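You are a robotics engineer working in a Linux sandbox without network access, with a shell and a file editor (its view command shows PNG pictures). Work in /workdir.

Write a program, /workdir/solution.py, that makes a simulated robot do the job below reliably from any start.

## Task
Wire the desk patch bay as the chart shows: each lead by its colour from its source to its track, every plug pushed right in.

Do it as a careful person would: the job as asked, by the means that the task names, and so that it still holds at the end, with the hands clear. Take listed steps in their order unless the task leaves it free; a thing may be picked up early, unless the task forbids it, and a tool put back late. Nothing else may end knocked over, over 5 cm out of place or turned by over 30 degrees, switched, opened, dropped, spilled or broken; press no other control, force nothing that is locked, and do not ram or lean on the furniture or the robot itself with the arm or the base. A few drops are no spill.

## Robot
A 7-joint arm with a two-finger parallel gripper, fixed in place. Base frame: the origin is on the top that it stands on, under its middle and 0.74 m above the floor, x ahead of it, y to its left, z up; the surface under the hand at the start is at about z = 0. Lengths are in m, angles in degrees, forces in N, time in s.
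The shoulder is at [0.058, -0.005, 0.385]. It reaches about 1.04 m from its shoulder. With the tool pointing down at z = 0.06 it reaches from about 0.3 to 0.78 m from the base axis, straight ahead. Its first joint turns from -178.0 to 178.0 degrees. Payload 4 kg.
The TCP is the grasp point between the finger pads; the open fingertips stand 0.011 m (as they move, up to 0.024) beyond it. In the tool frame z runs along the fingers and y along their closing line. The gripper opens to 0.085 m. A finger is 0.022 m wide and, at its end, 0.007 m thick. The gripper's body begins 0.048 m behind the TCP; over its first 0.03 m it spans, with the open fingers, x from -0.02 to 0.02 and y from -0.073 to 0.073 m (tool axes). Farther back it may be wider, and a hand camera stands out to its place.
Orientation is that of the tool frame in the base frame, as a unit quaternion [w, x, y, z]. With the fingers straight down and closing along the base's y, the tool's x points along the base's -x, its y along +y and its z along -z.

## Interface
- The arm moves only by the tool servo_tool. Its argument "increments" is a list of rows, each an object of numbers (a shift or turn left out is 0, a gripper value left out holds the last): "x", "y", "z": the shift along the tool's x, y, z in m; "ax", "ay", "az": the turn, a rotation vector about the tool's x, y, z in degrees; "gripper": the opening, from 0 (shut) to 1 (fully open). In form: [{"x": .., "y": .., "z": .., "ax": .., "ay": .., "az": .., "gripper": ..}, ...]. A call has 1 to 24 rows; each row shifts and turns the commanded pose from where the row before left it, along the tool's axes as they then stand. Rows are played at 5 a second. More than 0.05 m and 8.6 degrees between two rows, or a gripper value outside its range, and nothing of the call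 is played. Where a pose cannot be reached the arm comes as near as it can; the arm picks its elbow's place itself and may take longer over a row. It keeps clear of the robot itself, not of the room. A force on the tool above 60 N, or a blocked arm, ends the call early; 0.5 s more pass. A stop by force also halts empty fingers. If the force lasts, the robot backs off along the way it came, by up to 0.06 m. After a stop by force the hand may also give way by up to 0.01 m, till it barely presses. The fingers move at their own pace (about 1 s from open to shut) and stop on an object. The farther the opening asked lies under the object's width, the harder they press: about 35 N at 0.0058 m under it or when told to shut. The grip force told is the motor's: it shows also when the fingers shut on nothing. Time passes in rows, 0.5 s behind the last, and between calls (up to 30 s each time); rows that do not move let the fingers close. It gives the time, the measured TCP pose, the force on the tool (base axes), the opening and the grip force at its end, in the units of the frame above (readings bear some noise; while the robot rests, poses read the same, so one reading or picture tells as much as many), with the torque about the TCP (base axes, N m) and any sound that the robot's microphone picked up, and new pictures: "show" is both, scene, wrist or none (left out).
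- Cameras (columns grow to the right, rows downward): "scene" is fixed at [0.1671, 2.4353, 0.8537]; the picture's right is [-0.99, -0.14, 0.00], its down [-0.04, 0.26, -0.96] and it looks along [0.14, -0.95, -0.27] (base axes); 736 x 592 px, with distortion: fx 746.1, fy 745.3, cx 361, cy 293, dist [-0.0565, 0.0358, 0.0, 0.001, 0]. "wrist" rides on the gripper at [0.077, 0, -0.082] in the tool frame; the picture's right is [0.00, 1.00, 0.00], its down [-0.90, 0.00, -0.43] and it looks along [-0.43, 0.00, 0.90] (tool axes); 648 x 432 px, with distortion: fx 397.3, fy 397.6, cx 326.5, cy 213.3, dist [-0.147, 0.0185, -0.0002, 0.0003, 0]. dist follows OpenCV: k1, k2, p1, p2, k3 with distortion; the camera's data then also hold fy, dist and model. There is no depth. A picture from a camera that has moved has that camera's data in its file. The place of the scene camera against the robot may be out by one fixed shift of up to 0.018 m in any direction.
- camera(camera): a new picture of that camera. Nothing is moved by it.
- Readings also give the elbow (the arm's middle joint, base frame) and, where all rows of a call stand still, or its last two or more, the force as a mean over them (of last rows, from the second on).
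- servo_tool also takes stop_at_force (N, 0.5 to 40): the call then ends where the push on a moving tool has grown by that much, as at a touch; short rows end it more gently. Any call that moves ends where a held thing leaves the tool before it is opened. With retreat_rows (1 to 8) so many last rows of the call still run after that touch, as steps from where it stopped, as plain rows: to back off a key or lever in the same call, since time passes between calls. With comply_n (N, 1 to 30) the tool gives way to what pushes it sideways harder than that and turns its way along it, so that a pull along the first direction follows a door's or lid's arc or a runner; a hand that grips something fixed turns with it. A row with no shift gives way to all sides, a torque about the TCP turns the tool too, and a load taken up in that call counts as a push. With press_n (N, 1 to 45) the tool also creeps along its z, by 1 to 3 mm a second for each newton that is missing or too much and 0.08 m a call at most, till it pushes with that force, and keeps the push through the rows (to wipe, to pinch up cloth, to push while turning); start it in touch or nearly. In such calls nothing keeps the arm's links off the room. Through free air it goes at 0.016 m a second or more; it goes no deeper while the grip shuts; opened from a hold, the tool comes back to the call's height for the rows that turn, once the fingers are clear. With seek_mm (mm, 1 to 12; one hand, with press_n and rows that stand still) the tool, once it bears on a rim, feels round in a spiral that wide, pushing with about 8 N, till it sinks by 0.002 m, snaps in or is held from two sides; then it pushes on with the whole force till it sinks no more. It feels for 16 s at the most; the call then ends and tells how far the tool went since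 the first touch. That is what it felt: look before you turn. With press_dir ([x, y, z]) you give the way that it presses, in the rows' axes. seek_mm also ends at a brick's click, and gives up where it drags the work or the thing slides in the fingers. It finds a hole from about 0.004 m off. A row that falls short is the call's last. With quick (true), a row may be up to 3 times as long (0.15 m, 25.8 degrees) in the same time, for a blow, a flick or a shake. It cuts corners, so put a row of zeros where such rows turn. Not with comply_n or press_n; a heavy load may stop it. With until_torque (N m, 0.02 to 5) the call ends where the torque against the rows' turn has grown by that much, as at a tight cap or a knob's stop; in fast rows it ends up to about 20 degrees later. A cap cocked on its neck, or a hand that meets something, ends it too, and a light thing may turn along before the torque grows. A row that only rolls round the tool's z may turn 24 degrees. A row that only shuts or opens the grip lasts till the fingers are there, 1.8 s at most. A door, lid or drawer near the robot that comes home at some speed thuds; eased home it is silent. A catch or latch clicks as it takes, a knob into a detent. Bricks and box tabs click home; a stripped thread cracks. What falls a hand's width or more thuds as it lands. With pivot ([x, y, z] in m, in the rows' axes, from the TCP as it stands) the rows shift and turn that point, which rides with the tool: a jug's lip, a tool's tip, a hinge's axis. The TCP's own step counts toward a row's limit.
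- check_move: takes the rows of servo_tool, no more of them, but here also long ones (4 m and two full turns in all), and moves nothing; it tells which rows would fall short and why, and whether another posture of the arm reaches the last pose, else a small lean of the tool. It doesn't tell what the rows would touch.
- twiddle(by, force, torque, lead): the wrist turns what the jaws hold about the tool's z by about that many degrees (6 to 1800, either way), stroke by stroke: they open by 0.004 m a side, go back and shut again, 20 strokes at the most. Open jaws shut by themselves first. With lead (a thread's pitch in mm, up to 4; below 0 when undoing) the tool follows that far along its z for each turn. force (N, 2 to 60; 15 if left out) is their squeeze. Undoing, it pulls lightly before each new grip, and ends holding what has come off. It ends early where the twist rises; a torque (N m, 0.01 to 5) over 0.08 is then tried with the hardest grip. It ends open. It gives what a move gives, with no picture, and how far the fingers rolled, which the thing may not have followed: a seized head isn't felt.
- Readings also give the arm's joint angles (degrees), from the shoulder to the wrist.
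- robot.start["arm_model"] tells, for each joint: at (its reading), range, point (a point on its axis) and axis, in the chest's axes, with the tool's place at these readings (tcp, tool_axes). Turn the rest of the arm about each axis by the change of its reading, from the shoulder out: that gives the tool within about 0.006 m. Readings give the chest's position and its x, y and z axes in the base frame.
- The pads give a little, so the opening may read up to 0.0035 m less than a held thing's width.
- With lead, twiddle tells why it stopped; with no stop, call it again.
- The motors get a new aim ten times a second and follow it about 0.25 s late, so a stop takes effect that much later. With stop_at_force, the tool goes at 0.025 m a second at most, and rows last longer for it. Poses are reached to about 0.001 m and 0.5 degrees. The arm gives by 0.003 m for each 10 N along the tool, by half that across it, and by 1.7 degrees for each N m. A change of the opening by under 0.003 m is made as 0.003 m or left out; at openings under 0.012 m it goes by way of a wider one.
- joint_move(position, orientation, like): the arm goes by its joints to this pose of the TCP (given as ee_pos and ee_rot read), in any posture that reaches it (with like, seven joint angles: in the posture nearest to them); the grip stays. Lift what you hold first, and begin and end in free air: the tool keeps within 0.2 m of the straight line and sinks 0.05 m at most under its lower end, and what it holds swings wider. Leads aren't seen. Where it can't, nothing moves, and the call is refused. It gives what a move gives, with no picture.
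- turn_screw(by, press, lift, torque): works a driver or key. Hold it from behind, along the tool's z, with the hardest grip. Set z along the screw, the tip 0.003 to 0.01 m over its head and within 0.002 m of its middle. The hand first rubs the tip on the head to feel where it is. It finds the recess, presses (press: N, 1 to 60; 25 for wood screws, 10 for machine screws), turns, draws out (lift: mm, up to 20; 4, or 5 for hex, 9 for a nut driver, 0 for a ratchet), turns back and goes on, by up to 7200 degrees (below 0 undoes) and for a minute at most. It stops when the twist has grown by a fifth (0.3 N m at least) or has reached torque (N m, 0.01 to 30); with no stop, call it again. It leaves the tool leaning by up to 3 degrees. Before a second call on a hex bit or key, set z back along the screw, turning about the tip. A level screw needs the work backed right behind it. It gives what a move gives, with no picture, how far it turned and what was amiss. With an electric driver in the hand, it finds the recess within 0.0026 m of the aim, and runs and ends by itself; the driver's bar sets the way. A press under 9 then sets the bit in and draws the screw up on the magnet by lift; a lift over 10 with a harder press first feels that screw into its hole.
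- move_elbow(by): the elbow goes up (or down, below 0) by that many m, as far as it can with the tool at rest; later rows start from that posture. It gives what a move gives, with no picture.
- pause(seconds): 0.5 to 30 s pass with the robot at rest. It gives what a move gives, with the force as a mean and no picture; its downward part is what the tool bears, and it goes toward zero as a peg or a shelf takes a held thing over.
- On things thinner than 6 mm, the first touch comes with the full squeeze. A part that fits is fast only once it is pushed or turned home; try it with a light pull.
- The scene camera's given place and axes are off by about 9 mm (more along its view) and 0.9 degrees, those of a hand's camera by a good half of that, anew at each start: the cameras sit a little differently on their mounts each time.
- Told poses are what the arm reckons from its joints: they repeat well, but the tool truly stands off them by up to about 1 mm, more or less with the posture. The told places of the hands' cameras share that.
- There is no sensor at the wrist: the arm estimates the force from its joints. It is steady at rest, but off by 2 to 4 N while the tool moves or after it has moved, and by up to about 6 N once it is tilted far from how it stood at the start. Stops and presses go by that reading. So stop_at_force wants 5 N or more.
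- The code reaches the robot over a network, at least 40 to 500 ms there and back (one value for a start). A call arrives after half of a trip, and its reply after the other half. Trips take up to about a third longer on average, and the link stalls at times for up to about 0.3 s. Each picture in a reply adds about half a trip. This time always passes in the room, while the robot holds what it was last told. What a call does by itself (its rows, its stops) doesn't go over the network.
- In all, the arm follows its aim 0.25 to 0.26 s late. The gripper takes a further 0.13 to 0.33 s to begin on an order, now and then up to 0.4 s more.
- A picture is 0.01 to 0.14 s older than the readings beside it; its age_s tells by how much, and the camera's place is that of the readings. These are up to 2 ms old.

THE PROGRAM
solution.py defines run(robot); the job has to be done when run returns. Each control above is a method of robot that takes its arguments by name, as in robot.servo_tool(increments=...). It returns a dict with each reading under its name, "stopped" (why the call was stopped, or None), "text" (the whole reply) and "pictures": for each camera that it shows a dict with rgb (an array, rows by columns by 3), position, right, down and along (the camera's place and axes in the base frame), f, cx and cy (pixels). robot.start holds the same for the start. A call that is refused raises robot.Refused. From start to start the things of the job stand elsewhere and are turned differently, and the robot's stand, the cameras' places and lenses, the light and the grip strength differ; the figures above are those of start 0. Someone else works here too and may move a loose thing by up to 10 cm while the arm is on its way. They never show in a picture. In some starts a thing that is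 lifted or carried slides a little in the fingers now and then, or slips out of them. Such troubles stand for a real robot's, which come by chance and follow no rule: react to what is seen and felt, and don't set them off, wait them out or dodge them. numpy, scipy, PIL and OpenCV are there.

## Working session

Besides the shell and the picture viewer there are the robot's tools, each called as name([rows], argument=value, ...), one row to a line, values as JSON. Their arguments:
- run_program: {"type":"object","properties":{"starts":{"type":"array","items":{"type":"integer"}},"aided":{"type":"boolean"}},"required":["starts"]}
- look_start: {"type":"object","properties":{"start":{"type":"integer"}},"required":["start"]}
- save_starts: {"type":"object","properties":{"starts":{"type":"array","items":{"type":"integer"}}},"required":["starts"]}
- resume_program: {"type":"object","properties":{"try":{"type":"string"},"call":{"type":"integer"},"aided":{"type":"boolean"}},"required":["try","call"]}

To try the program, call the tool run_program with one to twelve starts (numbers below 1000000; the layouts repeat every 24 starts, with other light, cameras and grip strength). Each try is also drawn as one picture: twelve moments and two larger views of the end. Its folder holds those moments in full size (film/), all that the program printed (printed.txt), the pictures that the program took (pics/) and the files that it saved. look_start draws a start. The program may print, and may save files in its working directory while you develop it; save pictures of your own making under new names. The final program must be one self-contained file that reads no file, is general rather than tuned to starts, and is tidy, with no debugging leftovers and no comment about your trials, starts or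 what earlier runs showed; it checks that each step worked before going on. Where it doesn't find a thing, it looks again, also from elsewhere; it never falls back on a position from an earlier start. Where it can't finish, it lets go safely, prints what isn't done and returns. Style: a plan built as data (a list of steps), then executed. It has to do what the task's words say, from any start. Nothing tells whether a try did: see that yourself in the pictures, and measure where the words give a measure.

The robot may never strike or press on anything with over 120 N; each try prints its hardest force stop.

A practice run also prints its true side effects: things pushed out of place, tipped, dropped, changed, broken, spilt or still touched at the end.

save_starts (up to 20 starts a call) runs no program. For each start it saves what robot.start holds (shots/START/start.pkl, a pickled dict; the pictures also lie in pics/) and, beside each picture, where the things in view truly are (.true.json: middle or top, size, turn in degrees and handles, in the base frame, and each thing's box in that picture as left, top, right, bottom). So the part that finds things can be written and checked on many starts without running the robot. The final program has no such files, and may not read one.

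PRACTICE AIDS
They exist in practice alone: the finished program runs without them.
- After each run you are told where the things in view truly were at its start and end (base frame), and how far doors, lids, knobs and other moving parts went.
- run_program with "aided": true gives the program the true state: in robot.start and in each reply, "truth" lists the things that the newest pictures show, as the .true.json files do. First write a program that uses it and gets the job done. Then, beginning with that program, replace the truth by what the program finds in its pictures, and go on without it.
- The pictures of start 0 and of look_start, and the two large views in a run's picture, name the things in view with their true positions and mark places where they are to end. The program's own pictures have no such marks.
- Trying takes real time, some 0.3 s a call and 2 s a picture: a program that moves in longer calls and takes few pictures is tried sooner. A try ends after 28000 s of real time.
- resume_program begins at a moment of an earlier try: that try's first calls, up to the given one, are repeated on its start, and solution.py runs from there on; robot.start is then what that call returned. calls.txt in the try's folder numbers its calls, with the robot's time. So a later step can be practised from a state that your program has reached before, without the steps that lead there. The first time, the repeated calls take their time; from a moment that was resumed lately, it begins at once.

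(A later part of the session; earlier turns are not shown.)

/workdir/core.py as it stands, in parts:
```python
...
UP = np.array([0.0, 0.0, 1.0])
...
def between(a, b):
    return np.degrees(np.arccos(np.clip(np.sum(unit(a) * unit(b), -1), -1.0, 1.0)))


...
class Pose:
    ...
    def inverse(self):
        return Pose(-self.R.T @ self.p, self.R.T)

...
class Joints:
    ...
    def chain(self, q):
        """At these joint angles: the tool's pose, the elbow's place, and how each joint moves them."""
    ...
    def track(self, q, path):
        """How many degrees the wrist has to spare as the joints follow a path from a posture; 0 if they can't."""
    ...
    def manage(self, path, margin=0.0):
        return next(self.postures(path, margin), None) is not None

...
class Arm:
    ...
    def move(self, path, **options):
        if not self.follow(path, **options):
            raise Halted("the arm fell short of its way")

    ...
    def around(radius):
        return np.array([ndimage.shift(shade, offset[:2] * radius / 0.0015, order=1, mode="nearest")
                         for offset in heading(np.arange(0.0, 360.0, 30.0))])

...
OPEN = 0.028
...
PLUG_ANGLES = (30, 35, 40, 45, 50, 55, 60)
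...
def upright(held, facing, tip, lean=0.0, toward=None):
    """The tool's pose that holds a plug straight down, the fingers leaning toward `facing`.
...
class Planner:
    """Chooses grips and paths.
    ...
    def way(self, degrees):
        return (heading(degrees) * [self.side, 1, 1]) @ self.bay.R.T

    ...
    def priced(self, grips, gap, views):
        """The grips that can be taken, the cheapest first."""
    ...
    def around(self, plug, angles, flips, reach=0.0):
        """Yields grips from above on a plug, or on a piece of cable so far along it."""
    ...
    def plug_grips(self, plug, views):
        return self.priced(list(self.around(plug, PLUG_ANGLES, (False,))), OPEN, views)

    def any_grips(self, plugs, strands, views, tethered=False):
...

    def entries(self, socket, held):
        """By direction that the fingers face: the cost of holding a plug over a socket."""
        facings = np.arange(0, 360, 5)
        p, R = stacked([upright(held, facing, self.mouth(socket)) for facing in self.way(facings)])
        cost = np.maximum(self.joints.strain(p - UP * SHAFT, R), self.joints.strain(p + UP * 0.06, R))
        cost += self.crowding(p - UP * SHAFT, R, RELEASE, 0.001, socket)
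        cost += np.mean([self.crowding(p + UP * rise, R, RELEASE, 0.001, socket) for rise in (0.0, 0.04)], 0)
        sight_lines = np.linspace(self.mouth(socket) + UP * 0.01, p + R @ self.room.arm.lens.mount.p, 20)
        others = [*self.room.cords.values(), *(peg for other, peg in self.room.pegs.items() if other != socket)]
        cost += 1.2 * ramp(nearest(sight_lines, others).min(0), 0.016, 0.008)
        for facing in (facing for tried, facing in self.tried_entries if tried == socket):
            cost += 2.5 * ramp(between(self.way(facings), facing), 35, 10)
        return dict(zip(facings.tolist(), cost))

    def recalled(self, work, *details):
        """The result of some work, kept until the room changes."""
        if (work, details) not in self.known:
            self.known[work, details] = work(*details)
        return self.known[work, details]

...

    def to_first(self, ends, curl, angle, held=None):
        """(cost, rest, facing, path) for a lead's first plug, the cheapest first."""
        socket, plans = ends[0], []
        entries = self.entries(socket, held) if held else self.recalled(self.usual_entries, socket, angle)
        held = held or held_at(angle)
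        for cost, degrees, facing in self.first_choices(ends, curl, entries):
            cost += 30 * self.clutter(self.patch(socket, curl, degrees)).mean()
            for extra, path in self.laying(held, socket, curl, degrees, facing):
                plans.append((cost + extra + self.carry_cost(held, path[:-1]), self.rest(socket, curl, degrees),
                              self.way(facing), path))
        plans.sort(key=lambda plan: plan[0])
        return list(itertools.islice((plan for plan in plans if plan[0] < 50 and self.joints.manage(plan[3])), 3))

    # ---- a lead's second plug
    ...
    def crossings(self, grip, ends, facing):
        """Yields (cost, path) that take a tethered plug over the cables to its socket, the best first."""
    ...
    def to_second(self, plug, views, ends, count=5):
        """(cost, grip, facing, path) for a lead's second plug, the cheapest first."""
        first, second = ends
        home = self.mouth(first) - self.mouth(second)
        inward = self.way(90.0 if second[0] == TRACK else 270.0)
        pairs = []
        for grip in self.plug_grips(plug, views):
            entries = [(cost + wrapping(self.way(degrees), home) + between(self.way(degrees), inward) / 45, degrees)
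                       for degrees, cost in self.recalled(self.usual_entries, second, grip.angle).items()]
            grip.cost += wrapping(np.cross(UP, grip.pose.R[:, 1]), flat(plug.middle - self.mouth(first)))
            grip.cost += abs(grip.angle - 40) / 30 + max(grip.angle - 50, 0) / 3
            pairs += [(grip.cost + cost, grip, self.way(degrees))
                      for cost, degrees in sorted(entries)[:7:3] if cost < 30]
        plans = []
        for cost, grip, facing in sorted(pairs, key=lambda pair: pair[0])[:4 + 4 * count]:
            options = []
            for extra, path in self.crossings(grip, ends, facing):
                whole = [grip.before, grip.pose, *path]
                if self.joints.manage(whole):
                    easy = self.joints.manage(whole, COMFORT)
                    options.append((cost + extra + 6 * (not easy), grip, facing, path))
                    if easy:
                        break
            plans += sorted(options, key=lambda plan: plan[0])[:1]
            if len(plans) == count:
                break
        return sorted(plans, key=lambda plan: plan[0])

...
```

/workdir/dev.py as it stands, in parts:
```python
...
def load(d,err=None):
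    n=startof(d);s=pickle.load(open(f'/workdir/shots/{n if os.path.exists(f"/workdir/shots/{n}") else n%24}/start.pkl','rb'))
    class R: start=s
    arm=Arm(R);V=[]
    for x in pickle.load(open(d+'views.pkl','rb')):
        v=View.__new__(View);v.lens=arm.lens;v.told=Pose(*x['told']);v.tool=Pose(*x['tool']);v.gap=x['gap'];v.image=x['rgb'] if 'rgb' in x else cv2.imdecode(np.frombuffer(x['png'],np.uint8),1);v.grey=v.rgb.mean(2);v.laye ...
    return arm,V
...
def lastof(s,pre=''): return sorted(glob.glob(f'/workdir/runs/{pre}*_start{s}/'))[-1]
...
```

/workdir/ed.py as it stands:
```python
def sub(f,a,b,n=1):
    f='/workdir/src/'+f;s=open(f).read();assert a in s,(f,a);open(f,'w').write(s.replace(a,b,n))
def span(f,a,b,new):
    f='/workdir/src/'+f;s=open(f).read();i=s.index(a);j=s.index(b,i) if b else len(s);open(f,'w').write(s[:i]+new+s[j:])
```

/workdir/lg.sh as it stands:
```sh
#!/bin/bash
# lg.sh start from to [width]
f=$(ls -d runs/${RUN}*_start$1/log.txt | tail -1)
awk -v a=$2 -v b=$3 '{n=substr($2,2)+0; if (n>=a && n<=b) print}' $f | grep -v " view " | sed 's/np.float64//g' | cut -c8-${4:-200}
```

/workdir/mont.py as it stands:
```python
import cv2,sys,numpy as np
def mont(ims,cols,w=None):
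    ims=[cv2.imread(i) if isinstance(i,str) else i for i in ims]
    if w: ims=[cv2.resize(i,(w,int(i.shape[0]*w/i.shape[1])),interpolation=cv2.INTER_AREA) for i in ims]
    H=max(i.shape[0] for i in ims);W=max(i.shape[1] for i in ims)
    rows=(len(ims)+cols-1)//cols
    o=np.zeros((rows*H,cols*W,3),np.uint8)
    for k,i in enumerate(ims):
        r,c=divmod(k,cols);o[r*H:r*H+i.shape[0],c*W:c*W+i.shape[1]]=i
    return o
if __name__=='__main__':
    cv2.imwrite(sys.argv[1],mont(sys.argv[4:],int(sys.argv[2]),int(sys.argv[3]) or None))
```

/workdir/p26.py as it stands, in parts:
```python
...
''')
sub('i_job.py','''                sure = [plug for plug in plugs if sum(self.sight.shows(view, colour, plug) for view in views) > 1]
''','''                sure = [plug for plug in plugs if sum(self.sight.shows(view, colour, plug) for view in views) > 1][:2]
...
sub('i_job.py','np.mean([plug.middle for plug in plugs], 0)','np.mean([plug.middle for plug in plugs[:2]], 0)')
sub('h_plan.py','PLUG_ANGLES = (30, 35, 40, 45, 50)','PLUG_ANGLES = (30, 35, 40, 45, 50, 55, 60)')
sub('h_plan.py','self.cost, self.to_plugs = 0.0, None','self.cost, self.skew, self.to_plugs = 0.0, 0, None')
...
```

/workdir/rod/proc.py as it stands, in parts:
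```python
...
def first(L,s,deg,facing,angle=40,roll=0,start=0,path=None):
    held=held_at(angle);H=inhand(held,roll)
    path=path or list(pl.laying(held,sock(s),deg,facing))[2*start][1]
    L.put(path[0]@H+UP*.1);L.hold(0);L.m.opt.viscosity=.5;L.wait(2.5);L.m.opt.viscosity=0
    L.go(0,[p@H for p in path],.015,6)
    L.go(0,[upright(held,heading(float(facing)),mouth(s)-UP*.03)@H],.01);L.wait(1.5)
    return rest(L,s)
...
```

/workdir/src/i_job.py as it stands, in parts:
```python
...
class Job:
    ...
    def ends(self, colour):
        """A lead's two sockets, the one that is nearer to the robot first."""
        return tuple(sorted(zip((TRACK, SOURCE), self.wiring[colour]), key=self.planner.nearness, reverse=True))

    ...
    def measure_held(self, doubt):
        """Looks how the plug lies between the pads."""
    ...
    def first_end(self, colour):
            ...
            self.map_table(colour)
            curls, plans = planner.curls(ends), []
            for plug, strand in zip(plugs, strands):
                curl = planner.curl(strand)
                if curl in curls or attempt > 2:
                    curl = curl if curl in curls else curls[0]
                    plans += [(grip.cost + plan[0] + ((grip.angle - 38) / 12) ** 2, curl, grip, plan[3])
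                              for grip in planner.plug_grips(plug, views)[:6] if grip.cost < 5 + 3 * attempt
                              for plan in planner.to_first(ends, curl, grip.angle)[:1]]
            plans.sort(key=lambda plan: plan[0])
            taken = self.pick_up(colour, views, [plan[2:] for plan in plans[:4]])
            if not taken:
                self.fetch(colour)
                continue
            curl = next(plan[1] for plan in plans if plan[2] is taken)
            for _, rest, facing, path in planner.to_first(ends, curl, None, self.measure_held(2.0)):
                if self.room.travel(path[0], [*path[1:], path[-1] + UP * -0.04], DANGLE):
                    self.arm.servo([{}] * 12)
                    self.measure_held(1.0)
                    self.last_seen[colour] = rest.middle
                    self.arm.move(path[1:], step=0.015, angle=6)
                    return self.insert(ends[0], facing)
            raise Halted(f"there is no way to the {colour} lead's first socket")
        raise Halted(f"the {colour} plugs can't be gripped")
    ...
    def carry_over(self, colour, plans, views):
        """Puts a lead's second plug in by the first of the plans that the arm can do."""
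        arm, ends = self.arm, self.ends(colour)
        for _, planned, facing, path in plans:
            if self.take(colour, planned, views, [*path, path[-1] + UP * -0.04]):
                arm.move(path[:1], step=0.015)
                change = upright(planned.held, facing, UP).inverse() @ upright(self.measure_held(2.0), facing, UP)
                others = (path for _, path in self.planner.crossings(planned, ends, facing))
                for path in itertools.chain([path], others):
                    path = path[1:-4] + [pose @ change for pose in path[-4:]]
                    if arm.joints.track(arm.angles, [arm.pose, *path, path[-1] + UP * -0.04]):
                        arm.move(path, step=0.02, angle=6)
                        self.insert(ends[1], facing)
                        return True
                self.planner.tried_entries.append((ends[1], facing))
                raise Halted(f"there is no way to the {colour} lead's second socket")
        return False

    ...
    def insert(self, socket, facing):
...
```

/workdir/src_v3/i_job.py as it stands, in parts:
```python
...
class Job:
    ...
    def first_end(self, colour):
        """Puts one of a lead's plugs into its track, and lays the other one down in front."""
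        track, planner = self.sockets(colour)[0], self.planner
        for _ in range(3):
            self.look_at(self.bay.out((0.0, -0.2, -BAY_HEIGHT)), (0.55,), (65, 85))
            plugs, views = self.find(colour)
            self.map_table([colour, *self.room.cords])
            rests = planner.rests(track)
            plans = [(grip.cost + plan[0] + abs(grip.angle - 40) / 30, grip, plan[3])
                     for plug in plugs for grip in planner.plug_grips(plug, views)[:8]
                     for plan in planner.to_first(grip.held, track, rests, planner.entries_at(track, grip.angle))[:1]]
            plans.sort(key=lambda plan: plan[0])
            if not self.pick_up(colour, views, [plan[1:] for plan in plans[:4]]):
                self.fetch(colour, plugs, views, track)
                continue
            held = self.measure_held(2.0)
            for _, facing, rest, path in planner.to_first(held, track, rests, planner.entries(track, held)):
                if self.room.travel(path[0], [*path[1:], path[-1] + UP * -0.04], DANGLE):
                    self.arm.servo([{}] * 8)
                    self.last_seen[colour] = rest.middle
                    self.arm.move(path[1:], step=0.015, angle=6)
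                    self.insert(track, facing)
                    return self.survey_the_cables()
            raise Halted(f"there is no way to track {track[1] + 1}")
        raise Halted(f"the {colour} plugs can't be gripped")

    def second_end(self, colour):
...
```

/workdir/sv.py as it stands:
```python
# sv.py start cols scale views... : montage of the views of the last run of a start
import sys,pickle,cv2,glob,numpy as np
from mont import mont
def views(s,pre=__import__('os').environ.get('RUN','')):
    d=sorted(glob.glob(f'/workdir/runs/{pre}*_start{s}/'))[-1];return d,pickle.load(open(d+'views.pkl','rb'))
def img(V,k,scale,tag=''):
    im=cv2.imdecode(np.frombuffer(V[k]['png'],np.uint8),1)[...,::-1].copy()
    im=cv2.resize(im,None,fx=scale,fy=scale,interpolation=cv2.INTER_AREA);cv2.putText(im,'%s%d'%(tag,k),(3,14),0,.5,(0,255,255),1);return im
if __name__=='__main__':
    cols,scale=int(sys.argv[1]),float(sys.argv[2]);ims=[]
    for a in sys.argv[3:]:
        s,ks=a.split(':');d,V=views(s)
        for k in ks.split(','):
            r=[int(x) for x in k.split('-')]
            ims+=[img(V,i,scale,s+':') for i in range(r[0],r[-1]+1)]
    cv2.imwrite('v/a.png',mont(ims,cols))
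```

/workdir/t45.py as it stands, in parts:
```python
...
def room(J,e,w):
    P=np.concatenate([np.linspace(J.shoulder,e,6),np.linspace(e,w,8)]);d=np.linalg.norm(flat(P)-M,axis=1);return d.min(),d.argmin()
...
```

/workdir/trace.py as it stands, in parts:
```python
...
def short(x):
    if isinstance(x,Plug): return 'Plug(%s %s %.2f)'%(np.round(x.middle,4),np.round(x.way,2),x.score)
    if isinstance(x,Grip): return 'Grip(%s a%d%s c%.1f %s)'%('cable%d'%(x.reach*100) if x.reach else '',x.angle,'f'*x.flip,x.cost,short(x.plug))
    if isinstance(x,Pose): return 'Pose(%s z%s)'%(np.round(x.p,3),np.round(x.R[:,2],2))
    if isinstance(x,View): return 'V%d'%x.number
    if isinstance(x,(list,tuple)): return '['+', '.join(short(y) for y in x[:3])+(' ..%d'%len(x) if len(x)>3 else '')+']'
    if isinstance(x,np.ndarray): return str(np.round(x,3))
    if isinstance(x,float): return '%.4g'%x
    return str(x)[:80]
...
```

```bash
cd /workdir && RUN=045 ./lg.sh 45 398 426 200 | uniq; RUN=045 ./lg.sh 45 1985 1998 200 | uniq;  RUN=045 ./lg.sh 45 2222 2240 200 | uniq; sed -n '408,424p' runs/045_start45/calls.txt | cut -c1-200; python3 - <<'P'
from dev import *
d=lastof(45,'045')
for n in (418,1992,2237):
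    S=pickle.load(open(d+'state%d.pkl'%n,'rb'));print(n,S['angles'],S['pose'][0],S['pose'][1][:,2])
P
```

```text
#400 in hand Plug([-0.0033  0.0004  0.0258] [0.67 0.01 0.74] 4.06) 0.0127 
#406 pressed ((14.8),) [0.5327 0.2942 0.0901] [-1.3 -2.3 14.6] 0.0127
#408 pressed ((23.8),) [0.5329 0.2939 0.0799] [-4.2 -2.  23.8] 0.0127
#412 proud 0.4 []
#415 STOP stopped in row 4: the arm was blocked; the commanded pose is now the m [0.5029, 0.3022, 0.1449] [5.0, -1.7, -2.8]
#418 STOP stopped in row 7: the arm was blocked; the commanded pose is now the m [0.46, 0.3065, 0.1283] [4.6, -0.9, -5.8]
#418 ! travel a move was stopped: stopped in row 7: the arm was blocked; the commanded pose is now the measured one
#418 > put_down 
#421 STOP stopped in row 4: the arm was blocked; the commanded pose is now the m [0.447, 0.3041, 0.1482] [1.7, -1.4, -5.5]
#424 STOP stopped in row 7: the arm was blocked; the commanded pose is now the m [0.4335, 0.3099, 0.1326] [7.3, -0.1, -7.4]
#424 ! travel a move was stopped: stopped in row 7: the arm was blocked; the commanded pose is now the measured one
#424 > second_end orange 
#1985 checked Plug([0.6188 0.1484 0.0065] [ 0.72 -0.69 -0.  ] 0.94) 
#1990 in hand Plug([-0.0025 -0.0002  0.0257] [0.72 0.02 0.69] 3.95) 0.0141 
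#1992 STOP stopped in row 10: the arm was blocked; the commanded pose is now the  [0.5771, 0.1808, 0.0748] [-5.3, 3.4, -4.5]
#1992 ! second_end a move was stopped: stopped in row 10: the arm was blocked; the commanded pose is now the measured one
#1992 > put_down 
#2222 pressed ((19.099999999999998),) [0.6443 0.3372 0.1135] [-6.1 -9.9 19.2] 0.0065
#2224 pressed ((30.7),) [0.6444 0.3366 0.1085] [ -7.1 -10.1  30.3] 0.0065
#2230 proud 0.2 []
#2233 STOP stopped in row 4: the arm was blocked; the commanded pose is now the m [0.6415, 0.3026, 0.1308] [2.0, 1.6, -6.7]
#2237 STOP stopped in row 5: the arm was blocked; the commanded pose is now the m [0.5969, 0.2983, 0.089] [3.9, 1.3, 11.6]
#2237 ! travel a move was stopped: stopped in row 5: the arm was blocked; the commanded pose is now the measured one
#2237 > put_down 
408 686.6 s servo_tool
409 687.5 s servo_tool
410 688.4 s servo_tool
411 689.7 s servo_tool
412 690.5 s servo_tool
413 691.6 s servo_tool
414 692.6 s servo_tool
415 694.6 s servo_tool
416 697.1 s servo_tool
417 697.5 s check_move
418 699.5 s servo_tool
419 700.9 s servo_tool
420 702.2 s servo_tool
421 703.8 s servo_tool
422 706.9 s servo_tool
423 707.4 s check_move
424 709.4 s servo_tool
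418 [ 49.8  69.1 -10.1  58.2  35.7  91.7  51. ] [0.46   0.3065 0.1283] [ 0.0725 -0.6921 -0.7182]
1992 [ 11.1  60.7 -20.1  76.   26.5  54.5 -88.1] [0.5771 0.1808 0.0748] [-0.0753 -0.104  -0.9917]
2237 [ 12.1  80.4   0.7  35.8 -36.1  89.8 -68.6] [0.5969 0.2983 0.089 ] [-0.4667  0.4931 -0.7342]
```

```bash
cd /workdir && cat > p27.py <<'P'
from ed import *
sub('h_plan.py','''            grip.cost += abs(grip.angle - 40) / 30 + max(grip.angle - 50, 0) / 3
''','')
sub('h_plan.py','''        return self.priced(list(self.around(plug, PLUG_ANGLES, (False,))), OPEN, views)
''','''        """Grips by which a plug can be put into a socket, the cheapest first."""
        grips = list(self.around(plug, PLUG_ANGLES, (False,)))
        for grip in grips:
            grip.cost += abs(grip.angle - 40) / 30 + max(grip.angle - 50, 0) / 3
        return self.priced(grips, OPEN, views)
''')
sub('h_plan.py','def entries(self, socket, held):','def entries(self, socket, held, margin=0.001):')
sub('h_plan.py','RELEASE, 0.001, socket)','RELEASE, margin, socket)',2)
sub('h_plan.py','''    def recalled(self''','''    def refaced(self, socket, held, facing):
        """The direction near facing that suits a plug as it truly lies between the pads, or None."""
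        cost, degrees = min((cost + (between(self.way(degrees), facing) / 10) ** 2, degrees)
                            for degrees, cost in self.entries(socket, held, 0.0001).items())
        return self.way(degrees) if cost < 45 else None

    def recalled(self''')
sub('h_plan.py','''"""(cost, rest, facing, path) for a lead's first plug, the cheapest first."""''','''"""So many (cost, rest, facing, path) for a lead's first plug, the cheapest first."""''')
sub('h_plan.py','def to_first(self, ends, curl, angle, held=None):','def to_first(self, ends, curl, angle, held=None, count=1):')
sub('h_plan.py','''        return list(itertools.islice((plan for plan in plans if plan[0] < 50 and self.joints.manage(plan[3])), 3))
''','''        feasible = (plan for plan in plans if plan[0] < 50 and self.joints.manage(plan[3]))
        return list(itertools.islice(feasible, count))
''')
sub('i_job.py','planner.to_first(ends, curl, grip.angle)[:1]]','planner.to_first(ends, curl, grip.angle)]')
sub('i_job.py','planner.to_first(ends, curl, None, self.measure_held(2.0)):','planner.to_first(ends, curl, None, self.measure_held(2.0), 16):')
span('i_job.py','''                change = upright(planned.held''','''                self.planner.tried_entries.append((ends[1], facing))''','''                held = self.measure_held(2.0)
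                final = self.planner.refaced(ends[1], held, facing)
                others = (path for _, path in self.planner.crossings(planned, ends, facing))
                for path in itertools.chain([path], others) if final is not None else ():
                    change = upright(planned.held, facing, UP).inverse() @ upright(held, final, UP)
                    path = path[1:-4] + [pose @ change for pose in path[-4:]]
                    if arm.joints.track(arm.angles, [arm.pose, *path, path[-1] + UP * -0.04]):
                        arm.move(path, step=0.02, angle=6)
                        self.insert(ends[1], final)
                        return True
''')
P
python3 p27.py && cat > e30.py <<'P'
_order=Job.order
Job.order=lambda s:_order(s)[:3]
_pg=Planner.plug_grips
def pg(s,plug,views):
    G=_pg(s,plug,views)
    if len(views) and len(s.room.pegs)%2:
        for g in G: g.cost+=-(g.angle-40)*.45-abs(g.skew)*.15+3
    return sorted(G,key=lambda g:g.cost)
Planner.plug_grips=pg
P
sed -i "s/'Grip(%s a%d%s c%.1f %s)'%('cable%d'%(x.reach\*100) if x.reach else '',x.angle,'f'\*x.flip,x.cost,short(x.plug))/'Grip(%s a%d%s c%.1f %s s%d)'%('cable%d'%(x.reach*100) if x.reach else '',x.angle,'f'*x.flip,x.cost,short(x.plug),x.skew)/" trace.py && ./build.sh trace.py e30.py && timeout 400 python3 t74.py 043:13 045:46; python3 -m pyflakes core.py 2>/dev/null
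```

```text
13 204 S1 r196 D244 h297 z6 |                            | 4/a50/s-13 4/a50/s-13     
13 232 S1 r150 D271 h340 z11 |                            | 12/a50/s26 12/a50/s26     
13 271 S1 r167 D278 h335 z8 |                            | 11/a55/s0 11/a55/s0       
46 649 S3 r143 D310 h359 z8 |                            |                           
46 701 S3 r186 D325 h3 z8 |                            |                           
46 783 S3 r162 D314 h359 z8 |                            |                           
46 838 S3 r179 D316 h358 z7 |                            |                           
46 861 S3 r216 D310 h339 z7 |                            | 7/a50/s-26 7/a45/s-26     
46 1596 T5 r248 D204 h196 z10 |                            | 8/a50/s-13 8/a50/s-13     
```

run_program(starts=[43,45,41,9], aided=true)

```text
start 43: the program ran to its end; ended at 1230 s after 639 calls; force stops 0; side effects: none; picture: runs/048_start43/film.png
truly, at the start (base frame, m): red patch lead middle [0.247, 0.71, 0.003]; red plug middle [0.129, 0.721, 0.006], turned -84.0 degrees; red plug middle [0.133, 0.677, 0.006], turned -84.0 degrees; yellow patch lead middle [0.232, 0.342, 0.027]; yellow plug middle [0.165, 0.28, 0.007], turned -60.0 degrees; yellow plug middle [0.188, 0.241, 0.007], turned -60.0 degrees; green patch lead middle [0.348, 0.801, 0.003]; green plug middle [0.23, 0.806, 0.006], turned -81.0 degrees; green plug middle [0.237, 0.761, 0.006], turned -81.0 degrees; blue patch lead middle [0.433, -0.011, 0.003]; blue plug middle [0.316, -0.021, 0.006], turned -74.0 degrees; blue plug middle [0.328, -0.065, 0.006], turned -74.0 degrees; white patch lead middle [0.274, 0.177, 0.003]; white plug middle [0.154, 0.181, 0.006], turned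 -72.0 degrees; white plug middle [0.168, 0.138, 0.006], turned -72.0 degrees; orange patch lead middle [0.242, 0.588, 0.003]
truly, at the end (base frame, m): red patch lead middle [0.271, 0.485, 0.106]; red plug middle [0.278, 0.404, 0.053], turned 33.0 degrees; red plug middle [0.342, 0.5, 0.052], turned 113.0 degrees; yellow patch lead middle [0.27, 0.443, 0.091]; yellow plug middle [0.278, 0.5, 0.052], turned 46.0 degrees; yellow plug middle [0.342, 0.452, 0.052], turned 55.0 degrees; green patch lead middle [0.348, 0.801, 0.003]; green plug middle [0.23, 0.806, 0.006], turned -81.0 degrees; green plug middle [0.237, 0.761, 0.006], turned -81.0 degrees; blue patch lead middle [0.319, 0.442, 0.115]; blue plug middle [0.278, 0.452, 0.052], turned -90.0 degrees; blue plug middle [0.342, 0.356, 0.052], turned 74.0 degrees; white patch lead middle [0.274, 0.177, 0.003]; white plug middle [0.154, 0.181, 0.006], turned -72.0 degrees; white plug middle [0.168, 0.138, 0.006], turned -72.0 degrees; orange patch lead middle [0.242, 0.589, 0.003]

start 45: the program ran to its end; ended at 1365 s after 761 calls; force stops 0; side effects: none; picture: runs/048_start45/film.png
truly, at the start (base frame, m): red patch lead middle [0.142, 0.238, 0.003]; red plug middle [0.167, 0.123, 0.006], turned 24.0 degrees; red plug middle [0.209, 0.141, 0.006], turned 23.0 degrees; yellow patch lead middle [0.724, 0.277, 0.005]; yellow plug middle [0.708, 0.161, 0.006], turned 4.0 degrees; yellow plug middle [0.753, 0.164, 0.006], turned 4.0 degrees; green patch lead middle [0.043, 0.445, 0.003]; green plug middle [0.033, 0.328, 0.006], turned 6.0 degrees; green plug middle [0.077, 0.332, 0.006], turned 6.0 degrees; blue patch lead middle [0.938, 0.243, 0.003]; blue plug middle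 [0.88, 0.141, 0.006], turned -19.0 degrees; blue plug middle [0.922, 0.126, 0.006], turned -19.0 degrees; white patch lead middle [0.8, 0.395, 0.003]; white plug middle [0.791, 0.277, 0.006], turned 7.0 degrees; white plug middle [0.836, 0.283, 0.006], turned 7.0 degrees; orange patch lead middle [0.365, 0.219, 0.003]
truly, at the end (base frame, m): red patch lead middle [0.142, 0.238, 0.003]; red plug middle [0.167, 0.123, 0.006], turned 24.0 degrees; red plug middle [0.209, 0.141, 0.006], turned 23.0 degrees; yellow patch lead middle [0.723, 0.277, 0.005]; yellow plug middle [0.708, 0.161, 0.007], turned 4.0 degrees; yellow plug middle [0.753, 0.164, 0.007], turned 4.0 degrees; green patch lead middle [0.561, 0.318, 0.16]; green plug middle [0.496, 0.342, 0.052], turned -144.0 degrees; green plug middle [0.592, 0.278, 0.052], turned 5.0 degrees; blue patch lead middle [0.938, 0.243, 0.003]; blue plug middle [0.88, 0.141, 0.006], turned -19.0 degrees; blue plug middle [0.922, 0.126, 0.006], turned -19.0 degrees; white patch lead middle [0.654, 0.321, 0.075]; white plug middle [0.592, 0.342, 0.052], turned -147.0 degrees; white plug middle [0.64, 0.278, 0.052], turned 45.0 degrees; orange patch lead middle [0.581, 0.31, 0.105]

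start 41: the program ran to its end; ended at 948 s after 545 calls; force stops 0; side effects: none; picture: runs/048_start41/film.png
truly, at the start (base frame, m): red patch lead middle [0.721, 0.262, 0.003]; red plug middle [0.65, 0.359, 0.006], turned -134.0 degrees; red plug middle [0.623, 0.322, 0.006], turned -133.0 degrees; yellow patch lead middle [0.325, -0.11, 0.003]; yellow plug middle [0.315, 0.007, 0.006], turned -161.0 degrees; yellow plug middle [0.271, -0.004, 0.006], turned -164.0 degrees; green patch lead middle [0.82, 0.23, 0.003]; green plug middle [0.817, 0.348, 0.006], turned -167.0 degrees; green plug middle [0.773, 0.338, 0.006], turned -167.0 degrees; blue patch lead middle [0.125, -0.302, 0.003]; white patch lead middle [0.334, -0.171, 0.005]; orange patch lead middle [0.706, 0.218, 0.009]; orange plug middle [0.591, 0.243, 0.007], turned 71.0 degrees; orange plug middle [0.602, 0.204, 0.008], turned 106.0 degrees
truly, at the end (base frame, m): red patch lead middle [0.535, 0.123, 0.16]; red plug middle [0.482, 0.089, 0.052], turned 0.0 degrees; red plug middle [0.595, 0.112, 0.052], turned 85.0 degrees; yellow patch lead middle [0.6, 0.141, 0.133]; yellow plug middle [0.55, 0.157, 0.052], turned -177.0 degrees; yellow plug middle [0.561, 0.078, 0.052], turned 9.0 degrees; green patch lead middle [0.82, 0.23, 0.003]; green plug middle [0.817, 0.348, 0.006], turned -167.0 degrees; green plug middle [0.773, 0.338, 0.006], turned -167.0 degrees; blue patch lead middle [0.499, 0.099, 0.137]; blue plug middle [0.516, 0.123, 0.052], turned -177.0 degrees; blue plug middle [0.493, 0.01, 0.052], turned 40.0 degrees; white patch lead middle [0.324, -0.191, 0.022]; white plug middle [0.222, -0.132, 0.007], turned -31.0 degrees; white plug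 middle [0.213, -0.173, 0.007], turned -89.0 degrees; orange patch lead middle [0.703, 0.198, 0.005]

start 9: the program ran to its end; ended at 1138 s after 581 calls; force stops 0; side effects: none; picture: runs/048_start9/film.png
truly, at the start (base frame, m): red patch lead middle [0.255, 0.12, 0.003]; red plug middle [0.159, 0.051, 0.006], turned -43.0 degrees; red plug middle [0.192, 0.02, 0.006], turned -43.0 degrees; yellow patch lead middle [0.641, -0.231, 0.003]; yellow plug middle [0.54, -0.295, 0.006], turned -28.0 degrees; yellow plug middle [0.58, -0.316, 0.006], turned -28.0 degrees; green patch lead middle [0.345, 0.22, 0.003]; green plug middle [0.227, 0.23, 0.006], turned -84.0 degrees; green plug middle [0.232, 0.185, 0.006], turned -84.0 degrees; blue patch lead middle [0.62, -0.326, 0.003]; blue plug middle [0.562, -0.43, 0.006], turned -14.0 degrees; blue plug middle [0.606, -0.441, 0.006], turned -14.0 degrees; white patch lead middle [0.774, -0.292, 0.003]; white plug middle [0.685, -0.37, 0.006], turned -38.0 degrees; white plug middle [0.721, -0.397, 0.006], turned -38.0 degrees; orange patch lead middle [0.418, 0.094, 0.004]
truly, at the end (base frame, m): red patch lead middle [0.255, 0.12, 0.003]; red plug middle [0.159, 0.051, 0.006], turned -43.0 degrees; red plug middle [0.192, 0.02, 0.006], turned -43.0 degrees; yellow patch lead middle [0.641, -0.231, 0.003]; yellow plug middle [0.54, -0.295, 0.007], turned -28.0 degrees; yellow plug middle [0.58, -0.316, 0.007], turned -28.0 degrees; green patch lead middle [0.561, -0.116, 0.114]; green plug middle [0.522, -0.038, 0.052], turned 150.0 degrees; green plug middle [0.544, -0.152, 0.052], turned -4.0 degrees; blue patch lead middle [0.62, -0.326, 0.003]; blue plug middle [0.562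, -0.43, 0.007], turned -14.0 degrees; blue plug middle [0.606, -0.441, 0.006], turned -14.0 degrees; white patch lead middle [0.597, -0.155, 0.164]; white plug middle [0.59, -0.106, 0.052], turned 161.0 degrees; white plug middle [0.578, -0.185, 0.052], turned 0.0 degrees; orange patch lead middle [0.589, -0.112, 0.155]
```

```bash
cd /workdir && RUN=048 ./ev.sh 43 45 41 9 | cut -c1-300; for s in 43 45 41 9; do echo == $s; grep -A0 "> take\|> insert" runs/048_start$s/log.txt | sed -E 's/.*#([0-9]+) > take (\w+) Grip\(([^P]*)Plug.*\) (s-?[0-9]+)\).*/\1 \2 \3\4;/; s/.*> insert.*/INS\n/' | tr '\n' ' '; echo; done
```

```text
== runs/048_start43/log.txt
#51 fir yellow: fetch [#118 there is no way to the yellow lead's first socket]
#130 fir yellow: J p9.4 p-0.2 J
#245 sec yellow: r171D299h303 seek p0.4
#304 fir red: fetch seek p0.4
#413 sec red: r237D226h209 p19.2 p11.0 p0.6
#496 fir blue: p-0.6
#573 sec blue: r218D278h300 seek p8.2 p0.2
== runs/048_start45/log.txt
#50 fir white: fetch J p-0.4 J
#184 sec white: r180D275h316 J seek p-0.2
#252 fir orange: p0.2
#322 sec orange: r125D229h244 straighten r130D232h248 straighten r144D224h240 seek p? f0 p? f0 comb p? f0 comb seek seek seek p? f0
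#531 fir green: J L L p4.4 p0.2 J
#691 sec green: r170D261h303 p0.8 J
== runs/048_start41/log.txt
#48 fir yellow: J p0.0 J
#130 sec yellow: r194D240h276 L L p4.2 p0.4
#201 fir red: seek p0.4
#266 sec red: r221D231h207 p14.0 p-0.2 comb p-0.2
#362 fir blue: fetch c17 J p0.6
#472 sec blue: r196D303h336 L L p4.8 p0.2
== runs/048_start9/log.txt
#48 fir white: J p10.4 p0.0 J
#153 sec white: r185D281h318 seek p0.4
#212 fir orange: fetch [#241 the fingers shut to 0.0 mm]
#258 fir orange: fetch p-0.4
#371 sec orange: r90D235h284 p20.4 p-0.4
#442 fir green: J p10.2 p0.0
#520 sec green: r201D281h313 seek p0.2
== 43
72 yellow  a90f c0.6 s0; -- 104 yellow  a60 c7.9 s-13; -- 136 yellow  a40 c1.1 s13; -- 153 yellow  a40 c0.6 s0; -- INS  -- 251 yellow  a60 c6.8 s-13; -- INS  -- 325 red  a135 c0.0 s0; -- 355 red  a40 c0.3 s0; -- INS  -- 419 red  a50 c-0.7 s26; -- INS  -- 508 blue  a40 c1.2 s0; -- INS  -- 579 blue  a60 c-3.1 s13; -- INS  
== 45
75 white  a120 c1.2 s-13; -- 102 white  a40 c0.5 s0; -- INS  -- 190 white  a60 c-2.6 s13; -- INS  -- 264 orange  a50 c1.6 s0; -- INS  -- 329 orange  a75 c0.1 s0; -- 364 orange  a75 c0.9 s0; -- 387 orange  a50 c4.4 s13; -- INS  -- 538 green  a40 c0.9 s0; -- 548 green  a45 c1.0 s0; -- 557 green  a40 c0.9 s0; -- INS  -- 697 green  a60 c-1.7 s0; -- INS  
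== 41
57 yellow  a40 c1.1 s0; -- INS  -- 136 yellow  a60 c-2.4 s13; -- INS  -- 207 red  a45 c4.9 s-26; -- INS  -- 272 red  a50 c-2.5 s13; -- INS  -- 385 blue cable17 a90 c1.7 s0; -- 416 blue  a40 c0.6 s0; -- INS  -- 478 blue  a60 c-0.7 s26; -- INS  
== 9
58 white  a40 c2.9 s26; -- INS  -- 159 white  a60 c-2.6 s13; -- INS  -- 233 orange  a75f c0.0 s0; -- 285 orange  a75f c1.2 s0; -- 314 orange  a40 c1.6 s-13; -- INS  -- 377 orange  a50 c1.8 s0; -- INS  -- 452 green  a40 c0.7 s0; -- INS  -- 526 green  a60 c4.7 s26; -- INS  
```

```bash
cd /workdir && RUN=048 ./lg.sh 43 380 412 180 | grep -v "in hand"; echo; RUN=048 ./lg.sh 41 285 362 180 | grep -v "in hand"; echo; RUN=048 ./lg.sh 45 400 525 150 | grep -v "in hand"; RUN=048 ./lg.sh 43 98 120 200; python3 - <<'P'
from dev import *
d=lastof(43,'048');raw=pickle.load(open(d+'views.pkl','rb'))
print([(i,t['centre'][2]) for i,v in enumerate(raw) for t in v['truth'] if t['name']=='red plug' and abs(t['centre'][1]-.404)<.004 and abs(t['centre'][0]-.278)<.004])
P
```

```text
#388 STOP stopped in row 4: the force on the tool changed by as much as was aske [0.2907, 0.3857, 0.107] [0.8, 0.2, -0.3]
#389 STOP stopped in row 10: it sank and bears again, or is held from two sides; [0.2902, 0.3865, 0.0898] [-0.6, 0.1, 0.0]
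#389 pressed (10,) [0.2902 0.3865 0.0898] [-0.6  0.1  0. ] 0.0129
#391 pressed ((13.0),) [0.2902 0.3867 0.0883] [-0.2 -2.1 11.9] 0.0129
#393 pressed ((22.0),) [0.2894 0.3875 0.0777] [-0.9 -1.6 16.5] 0.0129
#397 proud 0.4 [0.053]

#286 > insert [1, 0] [-0.638  0.77   0.   ] 
#296 pressed ((12.8),) [0.6088 0.0962 0.0955] [-2.   0.6 13.1] 0.0129
#298 pressed ((21.8),) [0.6088 0.0962 0.0953] [-3.5  1.1 20.9] 0.0129
#301 proud 14.0 [0.066]
#304 pinched 0.0056
#306 pressed ((16.099999999999998),) [0.6037 0.1034 0.1216] [-3.   0.8 17.5] 0.0056
#308 pressed ((27.7),) [0.6029 0.1031 0.1105] [-2.8  2.1 27. ] 0.0056
#312 proud -0.2 [0.052]
#312 > comb Pose([0.602 0.102 0.07 ] z[-0.48  0.58 -0.66]) 
#334 pinched 0.0041
#336 pressed ((16.1),) [0.6037 0.1025 0.1098] [ 1.  -0.1 15.6] 0.0052
#338 pressed ((29.3),) [0.6042 0.1018 0.1086] [-2.1 -0.9 29.6] 0.0052
#343 proud -0.2 [0.052]
#359 > make_room blue 
#362 > first_end blue 

#402 > insert [1, 5] [1.    0.004 0.   ] 
#410 STOP stopped in row 4: the force on the tool changed by as much as was aske [0.6213, 0.3407, 0.108] [0.4, 0.9, 3.5]
#411 STOP stopped in row 10: it sank and bears again, or is held from two sides; [0.6237, 0.3413, 0.0963] [1.7, 1.2, 0.8]
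#411 pressed (10,) [0.6237 0.3413 0.0963] [1.7 1.2 0.8] 0.0137
#413 pressed ((14.6),) [0.6251 0.3418 0.09  ] [-3.3 -2.6 14.2] 0.0137
#415 pressed ((23.6),) [0.6249 0.3418 0.083 ] [-6.4 -2.8 23.4] 0.0131
#420 proud ? []
#423 pinched 0.0065
#424 felt 0.0
#427 pinched 0.0065
#429 pressed ((18.099999999999998),) [0.6286 0.3431 0.1122] [-8.5 -6.2 19.3] 0.0065
#431 pressed ((29.7),) [0.6282 0.343  0.1118] [-8.1 -6.7 30.7] 0.0065
#437 proud ? []
#440 pinched 0.0072
#441 felt 0.0
#441 > comb Pose([0.628 0.343 0.071] z[ 0.74  0.01 -0.67]) 
#463 pinched 0.0047
#465 pressed ((19.2),) [0.6278 0.3429 0.1116] [-9.2 -5.9 18.9] 0.0051
#467 pressed ((32.4),) [0.6274 0.3425 0.1106] [-12.   -7.   32.5] 0.0055
#472 proud ? []
#475 pinched 0.0068
#476 felt 0.0
#476 > comb Pose([0.628 0.343 0.071] z[ 0.74  0.01 -0.67]) 
#479 STOP stopped in row 4: the force on the tool changed by as much as was aske [0.6234, 0.3429, 0.0748] [-0.6, -1.7, 2.9]
#485 STOP stopped in row 4: the force on the tool changed by as much as was aske [0.6315, 0.3432, 0.0754] [0.3, 0.8, 2.7]
#491 STOP stopped in row 4: the force on the tool changed by as much as was aske [0.6276, 0.3444, 0.0765] [-1.2, -3.3, 1.4]
#498 pinched 0.0044
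#500 pressed ((25.7),) [0.6294 0.3427 0.1106] [-12.3  -5.8  25. ] 0.0051
#502 pressed ((42.5),) [0.6288 0.3425 0.1087] [-14.8  -7.6  42.2] 0.0061
#508 proud ? []
#511 pinched 0.0065
#512 felt 0.0
#99 plugs yellow ['Plug([0.0522 0.4971 0.0073] [-0.74  0.67 -0.04] 0.90)err [-0.7  1.1 -0.2] tilt 87/89', 'Plug([0.1121 0.3842 0.0074] [-0.91 -0.42 -0.05] 0.83)err [ 0.3  1.2 -4.2] tilt 87/100'
#104 plugs yellow ['Plug([0.1133 0.3842 0.0131] [-0.86 -0.43  0.28] 0.90)err [2.  1.1 5.5] tilt 106/100', 'Plug([0.052  0.4976 0.0065] [-0.74  0.67 -0.  ] 0.90)err [-0.9  1.6 -0.5] tilt 89/89']
#104 found yellow (-0.003 -0.197 0.013 h296) (-0.116 -0.259 0.007 h228)
#104 traced [('22222222222222222333333', 140), ('33333333333333333222222', -166)]
#104 curls [-1] {(-1, 278): 4.8, (-1, 268): 1.8, (-1, 288): 5.3, (-1, 258): 2.2} 0.0s
#104 > take yellow Grip( a60 c7.9 Plug([0.113  0.385  0.0131] [-0.93 -0.22  0.28] 0.90) s-13) [V22, V23, V24] [Pose([0.124 0.388 0.085] z[-0.7  -0.17 -0.69])] 
#111 checked Plug([0.1112 0.3848 0.0067] [-0.98 -0.2  -0.01] 0.90) err [-1.6  4.3 -4.4] tilt 89/100
#113 checked Plug([0.1131 0.3852 0.0067] [-0.97 -0.23 -0.01] 0.92) err [ 0.4  4.5 -4.4] tilt 89/100
#118 in hand Plug([-0.001   0.0004  0.0233] [0.95 0.01 0.32] 3.65) 0.0132 err [-0.   1.1 -2. ] tilt 100/99
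#118 to first -1 [] 0.4s
#118 ! first_end there is no way to the yellow lead's first socket
#118 > put_down 
#119 lanes 148 [[Pose([-0.01   0.688  0.381] z[-0.24  0.42 -0.87]), Pose([-0.01   0.688  0.331] z[-0.24  0.42 -0.87]), Pose([0.055 0.575 0.031] z[-0.24  0.42 -0.87])]] 1.2s
[(70, 0.095), (71, 0.094), (72, 0.093), (73, 0.095), (74, 0.053), (75, 0.053), (76, 0.053), (77, 0.053), (78, 0.053), (79, 0.053), (80, 0.053), (81, 0.053), (82, 0.053), (83, 0.053), (84, 0.053), (85, 0.053), (86, 0.053), (87, 0.053), (88, 0.053), (89, 0.053), (90, 0.053), (91, 0.053), (92, 0.053), (93, 0.053), (94, 0.053), (95, 0.053), (96, 0.053), (97, 0.053), (98, 0.053), (99, 0.053), (100, 0.053), (101, 0.053), (102, 0.053), (103, 0.053), (104, 0.053), (105, 0.053), (106, 0.053), (107, 0.053), (108, 0.053), (109, 0.053), (110, 0.053), (111, 0.053), (112, 0.053), (113, 0.053), (114, 0.053), (115, 0.053), (116, 0.053), (117, 0.053), (118, 0.053), (119, 0.053), (120, 0.053), (121, 0.053), (122, 0.053)]
```

```bash
cd /workdir && awk '{n=substr($2,2)+0; if (n>=403 && n<=512 && $3=="view") printf "45:%s ", $4}' runs/048_start45/log.txt > /tmp/vs; cat /tmp/vs; RUN=048 python3 sv.py 3 1 $(cat /tmp/vs | tr ' ' '\n' | tail -6); sed -i 's/04\[35\]/04[358]/' t64.py; python3 t64.py | cut -c1-900
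```

```text
45:82 45:83 45:84 45:85 45:86 45:87 truth range(-2, 2) -4.4 -2.6 -2.4 -2.0 -1.6 -1.6 -1.4 -1.2 -1.1 -1.1 -1.0 -1.0 -0.9 -0.9 -0.9 -0.9 -0.9 -0.9 -0.9 -0.8 -0.8 -0.8 -0.7 -0.7 -0.7 -0.7 -0.6 -0.6 -0.6 -0.6 -0.6 -0.6 -0.5 -0.5 -0.5 -0.5 -0.4 -0.4 -0.4 -0.3 -0.3 -0.3 -0.3 -0.3 -0.2 -0.2 -0.2 -0.2 -0.2 -0.2 -0.2 -0.2 -0.2 -0.1 -0.1 -0.1 -0.1 -0.1 -0.0 -0.0 -0.0 0.0 -0.0 0.1 0.2 0.3 0.3 0.3 0.3 0.3 0.4 0.4 0.4 0.4 0.5 0.5 0.5 0.6 0.6 0.6 0.7 0.9 1.0 2.1
truth range(2, 8) 2.0 3.3 3.5 3.6 3.8 3.8 4.0 4.2 4.3 4.3 4.3 4.4 4.6 4.8 5.2 5.4 5.4 5.4 5.8 6.2 7.2 7.3
truth range(8, 15) 7.5 7.8 8.8 8.9 9.3 9.3 9.5 9.5 9.6 9.6 9.7 9.8 9.9 9.9 9.9 9.9 10.0 10.1 10.2 10.4 10.4 10.4 10.5 10.6 10.8 11.5 11.6 11.9 13.6 17.8
truth range(15, 40) 19.0 19.1 19.5 19.8 20.1 20.2 20.6 20.8 21.8
picture off: [(np.float64(19.5), 19, '21.0', 'start43', '1426'), (np.float64(9.9), 10, '0.0', 'start46', '1662')]
after shoulder push
truth range(-2, 2) -3.8/26/7.2 -1.3/34/8.0 -1.2/43/8.1 -1.2/34/6.4 -0.9/28/6.0 -0.9/29/7.9 -0.8/42/7.1 -0.1/29/6.9 0.5/31/5.1 1.5/29/6.9 1.9/27/7.2 1.9/27/7.2 1.9/29/7.6 1.9/30/6.0 2.3/29/7.1 2.4/29/5.9 2.4/28/7.2 2.4/29/7.2 2.6/28/6.3 2.6/28/7.1 2.6/27/6.3 2.6/27/6.7 2.6/30/7.3 2.6/29/6.7 2.6/29/6.8 2.7/28/6.9 2.7/27/7.2 2.7/24/7.1 2.7/28/6.7 2.7/28/7.3 2.7/29/7.0 2.7/29/7.1 2.7/24/7.0 2.7/29/6.8 2.8/28/6.9 2.8/25/6.3 2.9/30/6.7 3.0/28/6.7 3.0/27/7.1 3.0/29/6.7 3.0/34/6.8 3.1/29/6.4 3.1/28/6.9 3.1/26/6.7 3.3/32/6.5 3.4/31/6.7 3.4/27/6.0 3.4/29/6.9 3.4/30/6.7 3.4/28/7.1 3.4/21/6.8 3.7/28/6.8 3.7/31/6.5 3.8/28/6.7 3.9/31/6.5 3.9/28/5.9 3.9/30/5.1 4.1/28/6.8 4.1/29/6.3 4.4/29/6.4 5.8/30/5.2 7.7/27/5.6
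truth range(2, 8) 1.2/30/8.1 1.5/40/8.1 4.9/27/7.5 4.9/26/7.3 6.6/28/7.1
truth range(8, 15) 7.6/26/6.0 10.5/31/7.1 11.5/29/5.7 13.0/28/6.8 13.6/30/6.8
truth range(15, 40) 
picture off: []
```

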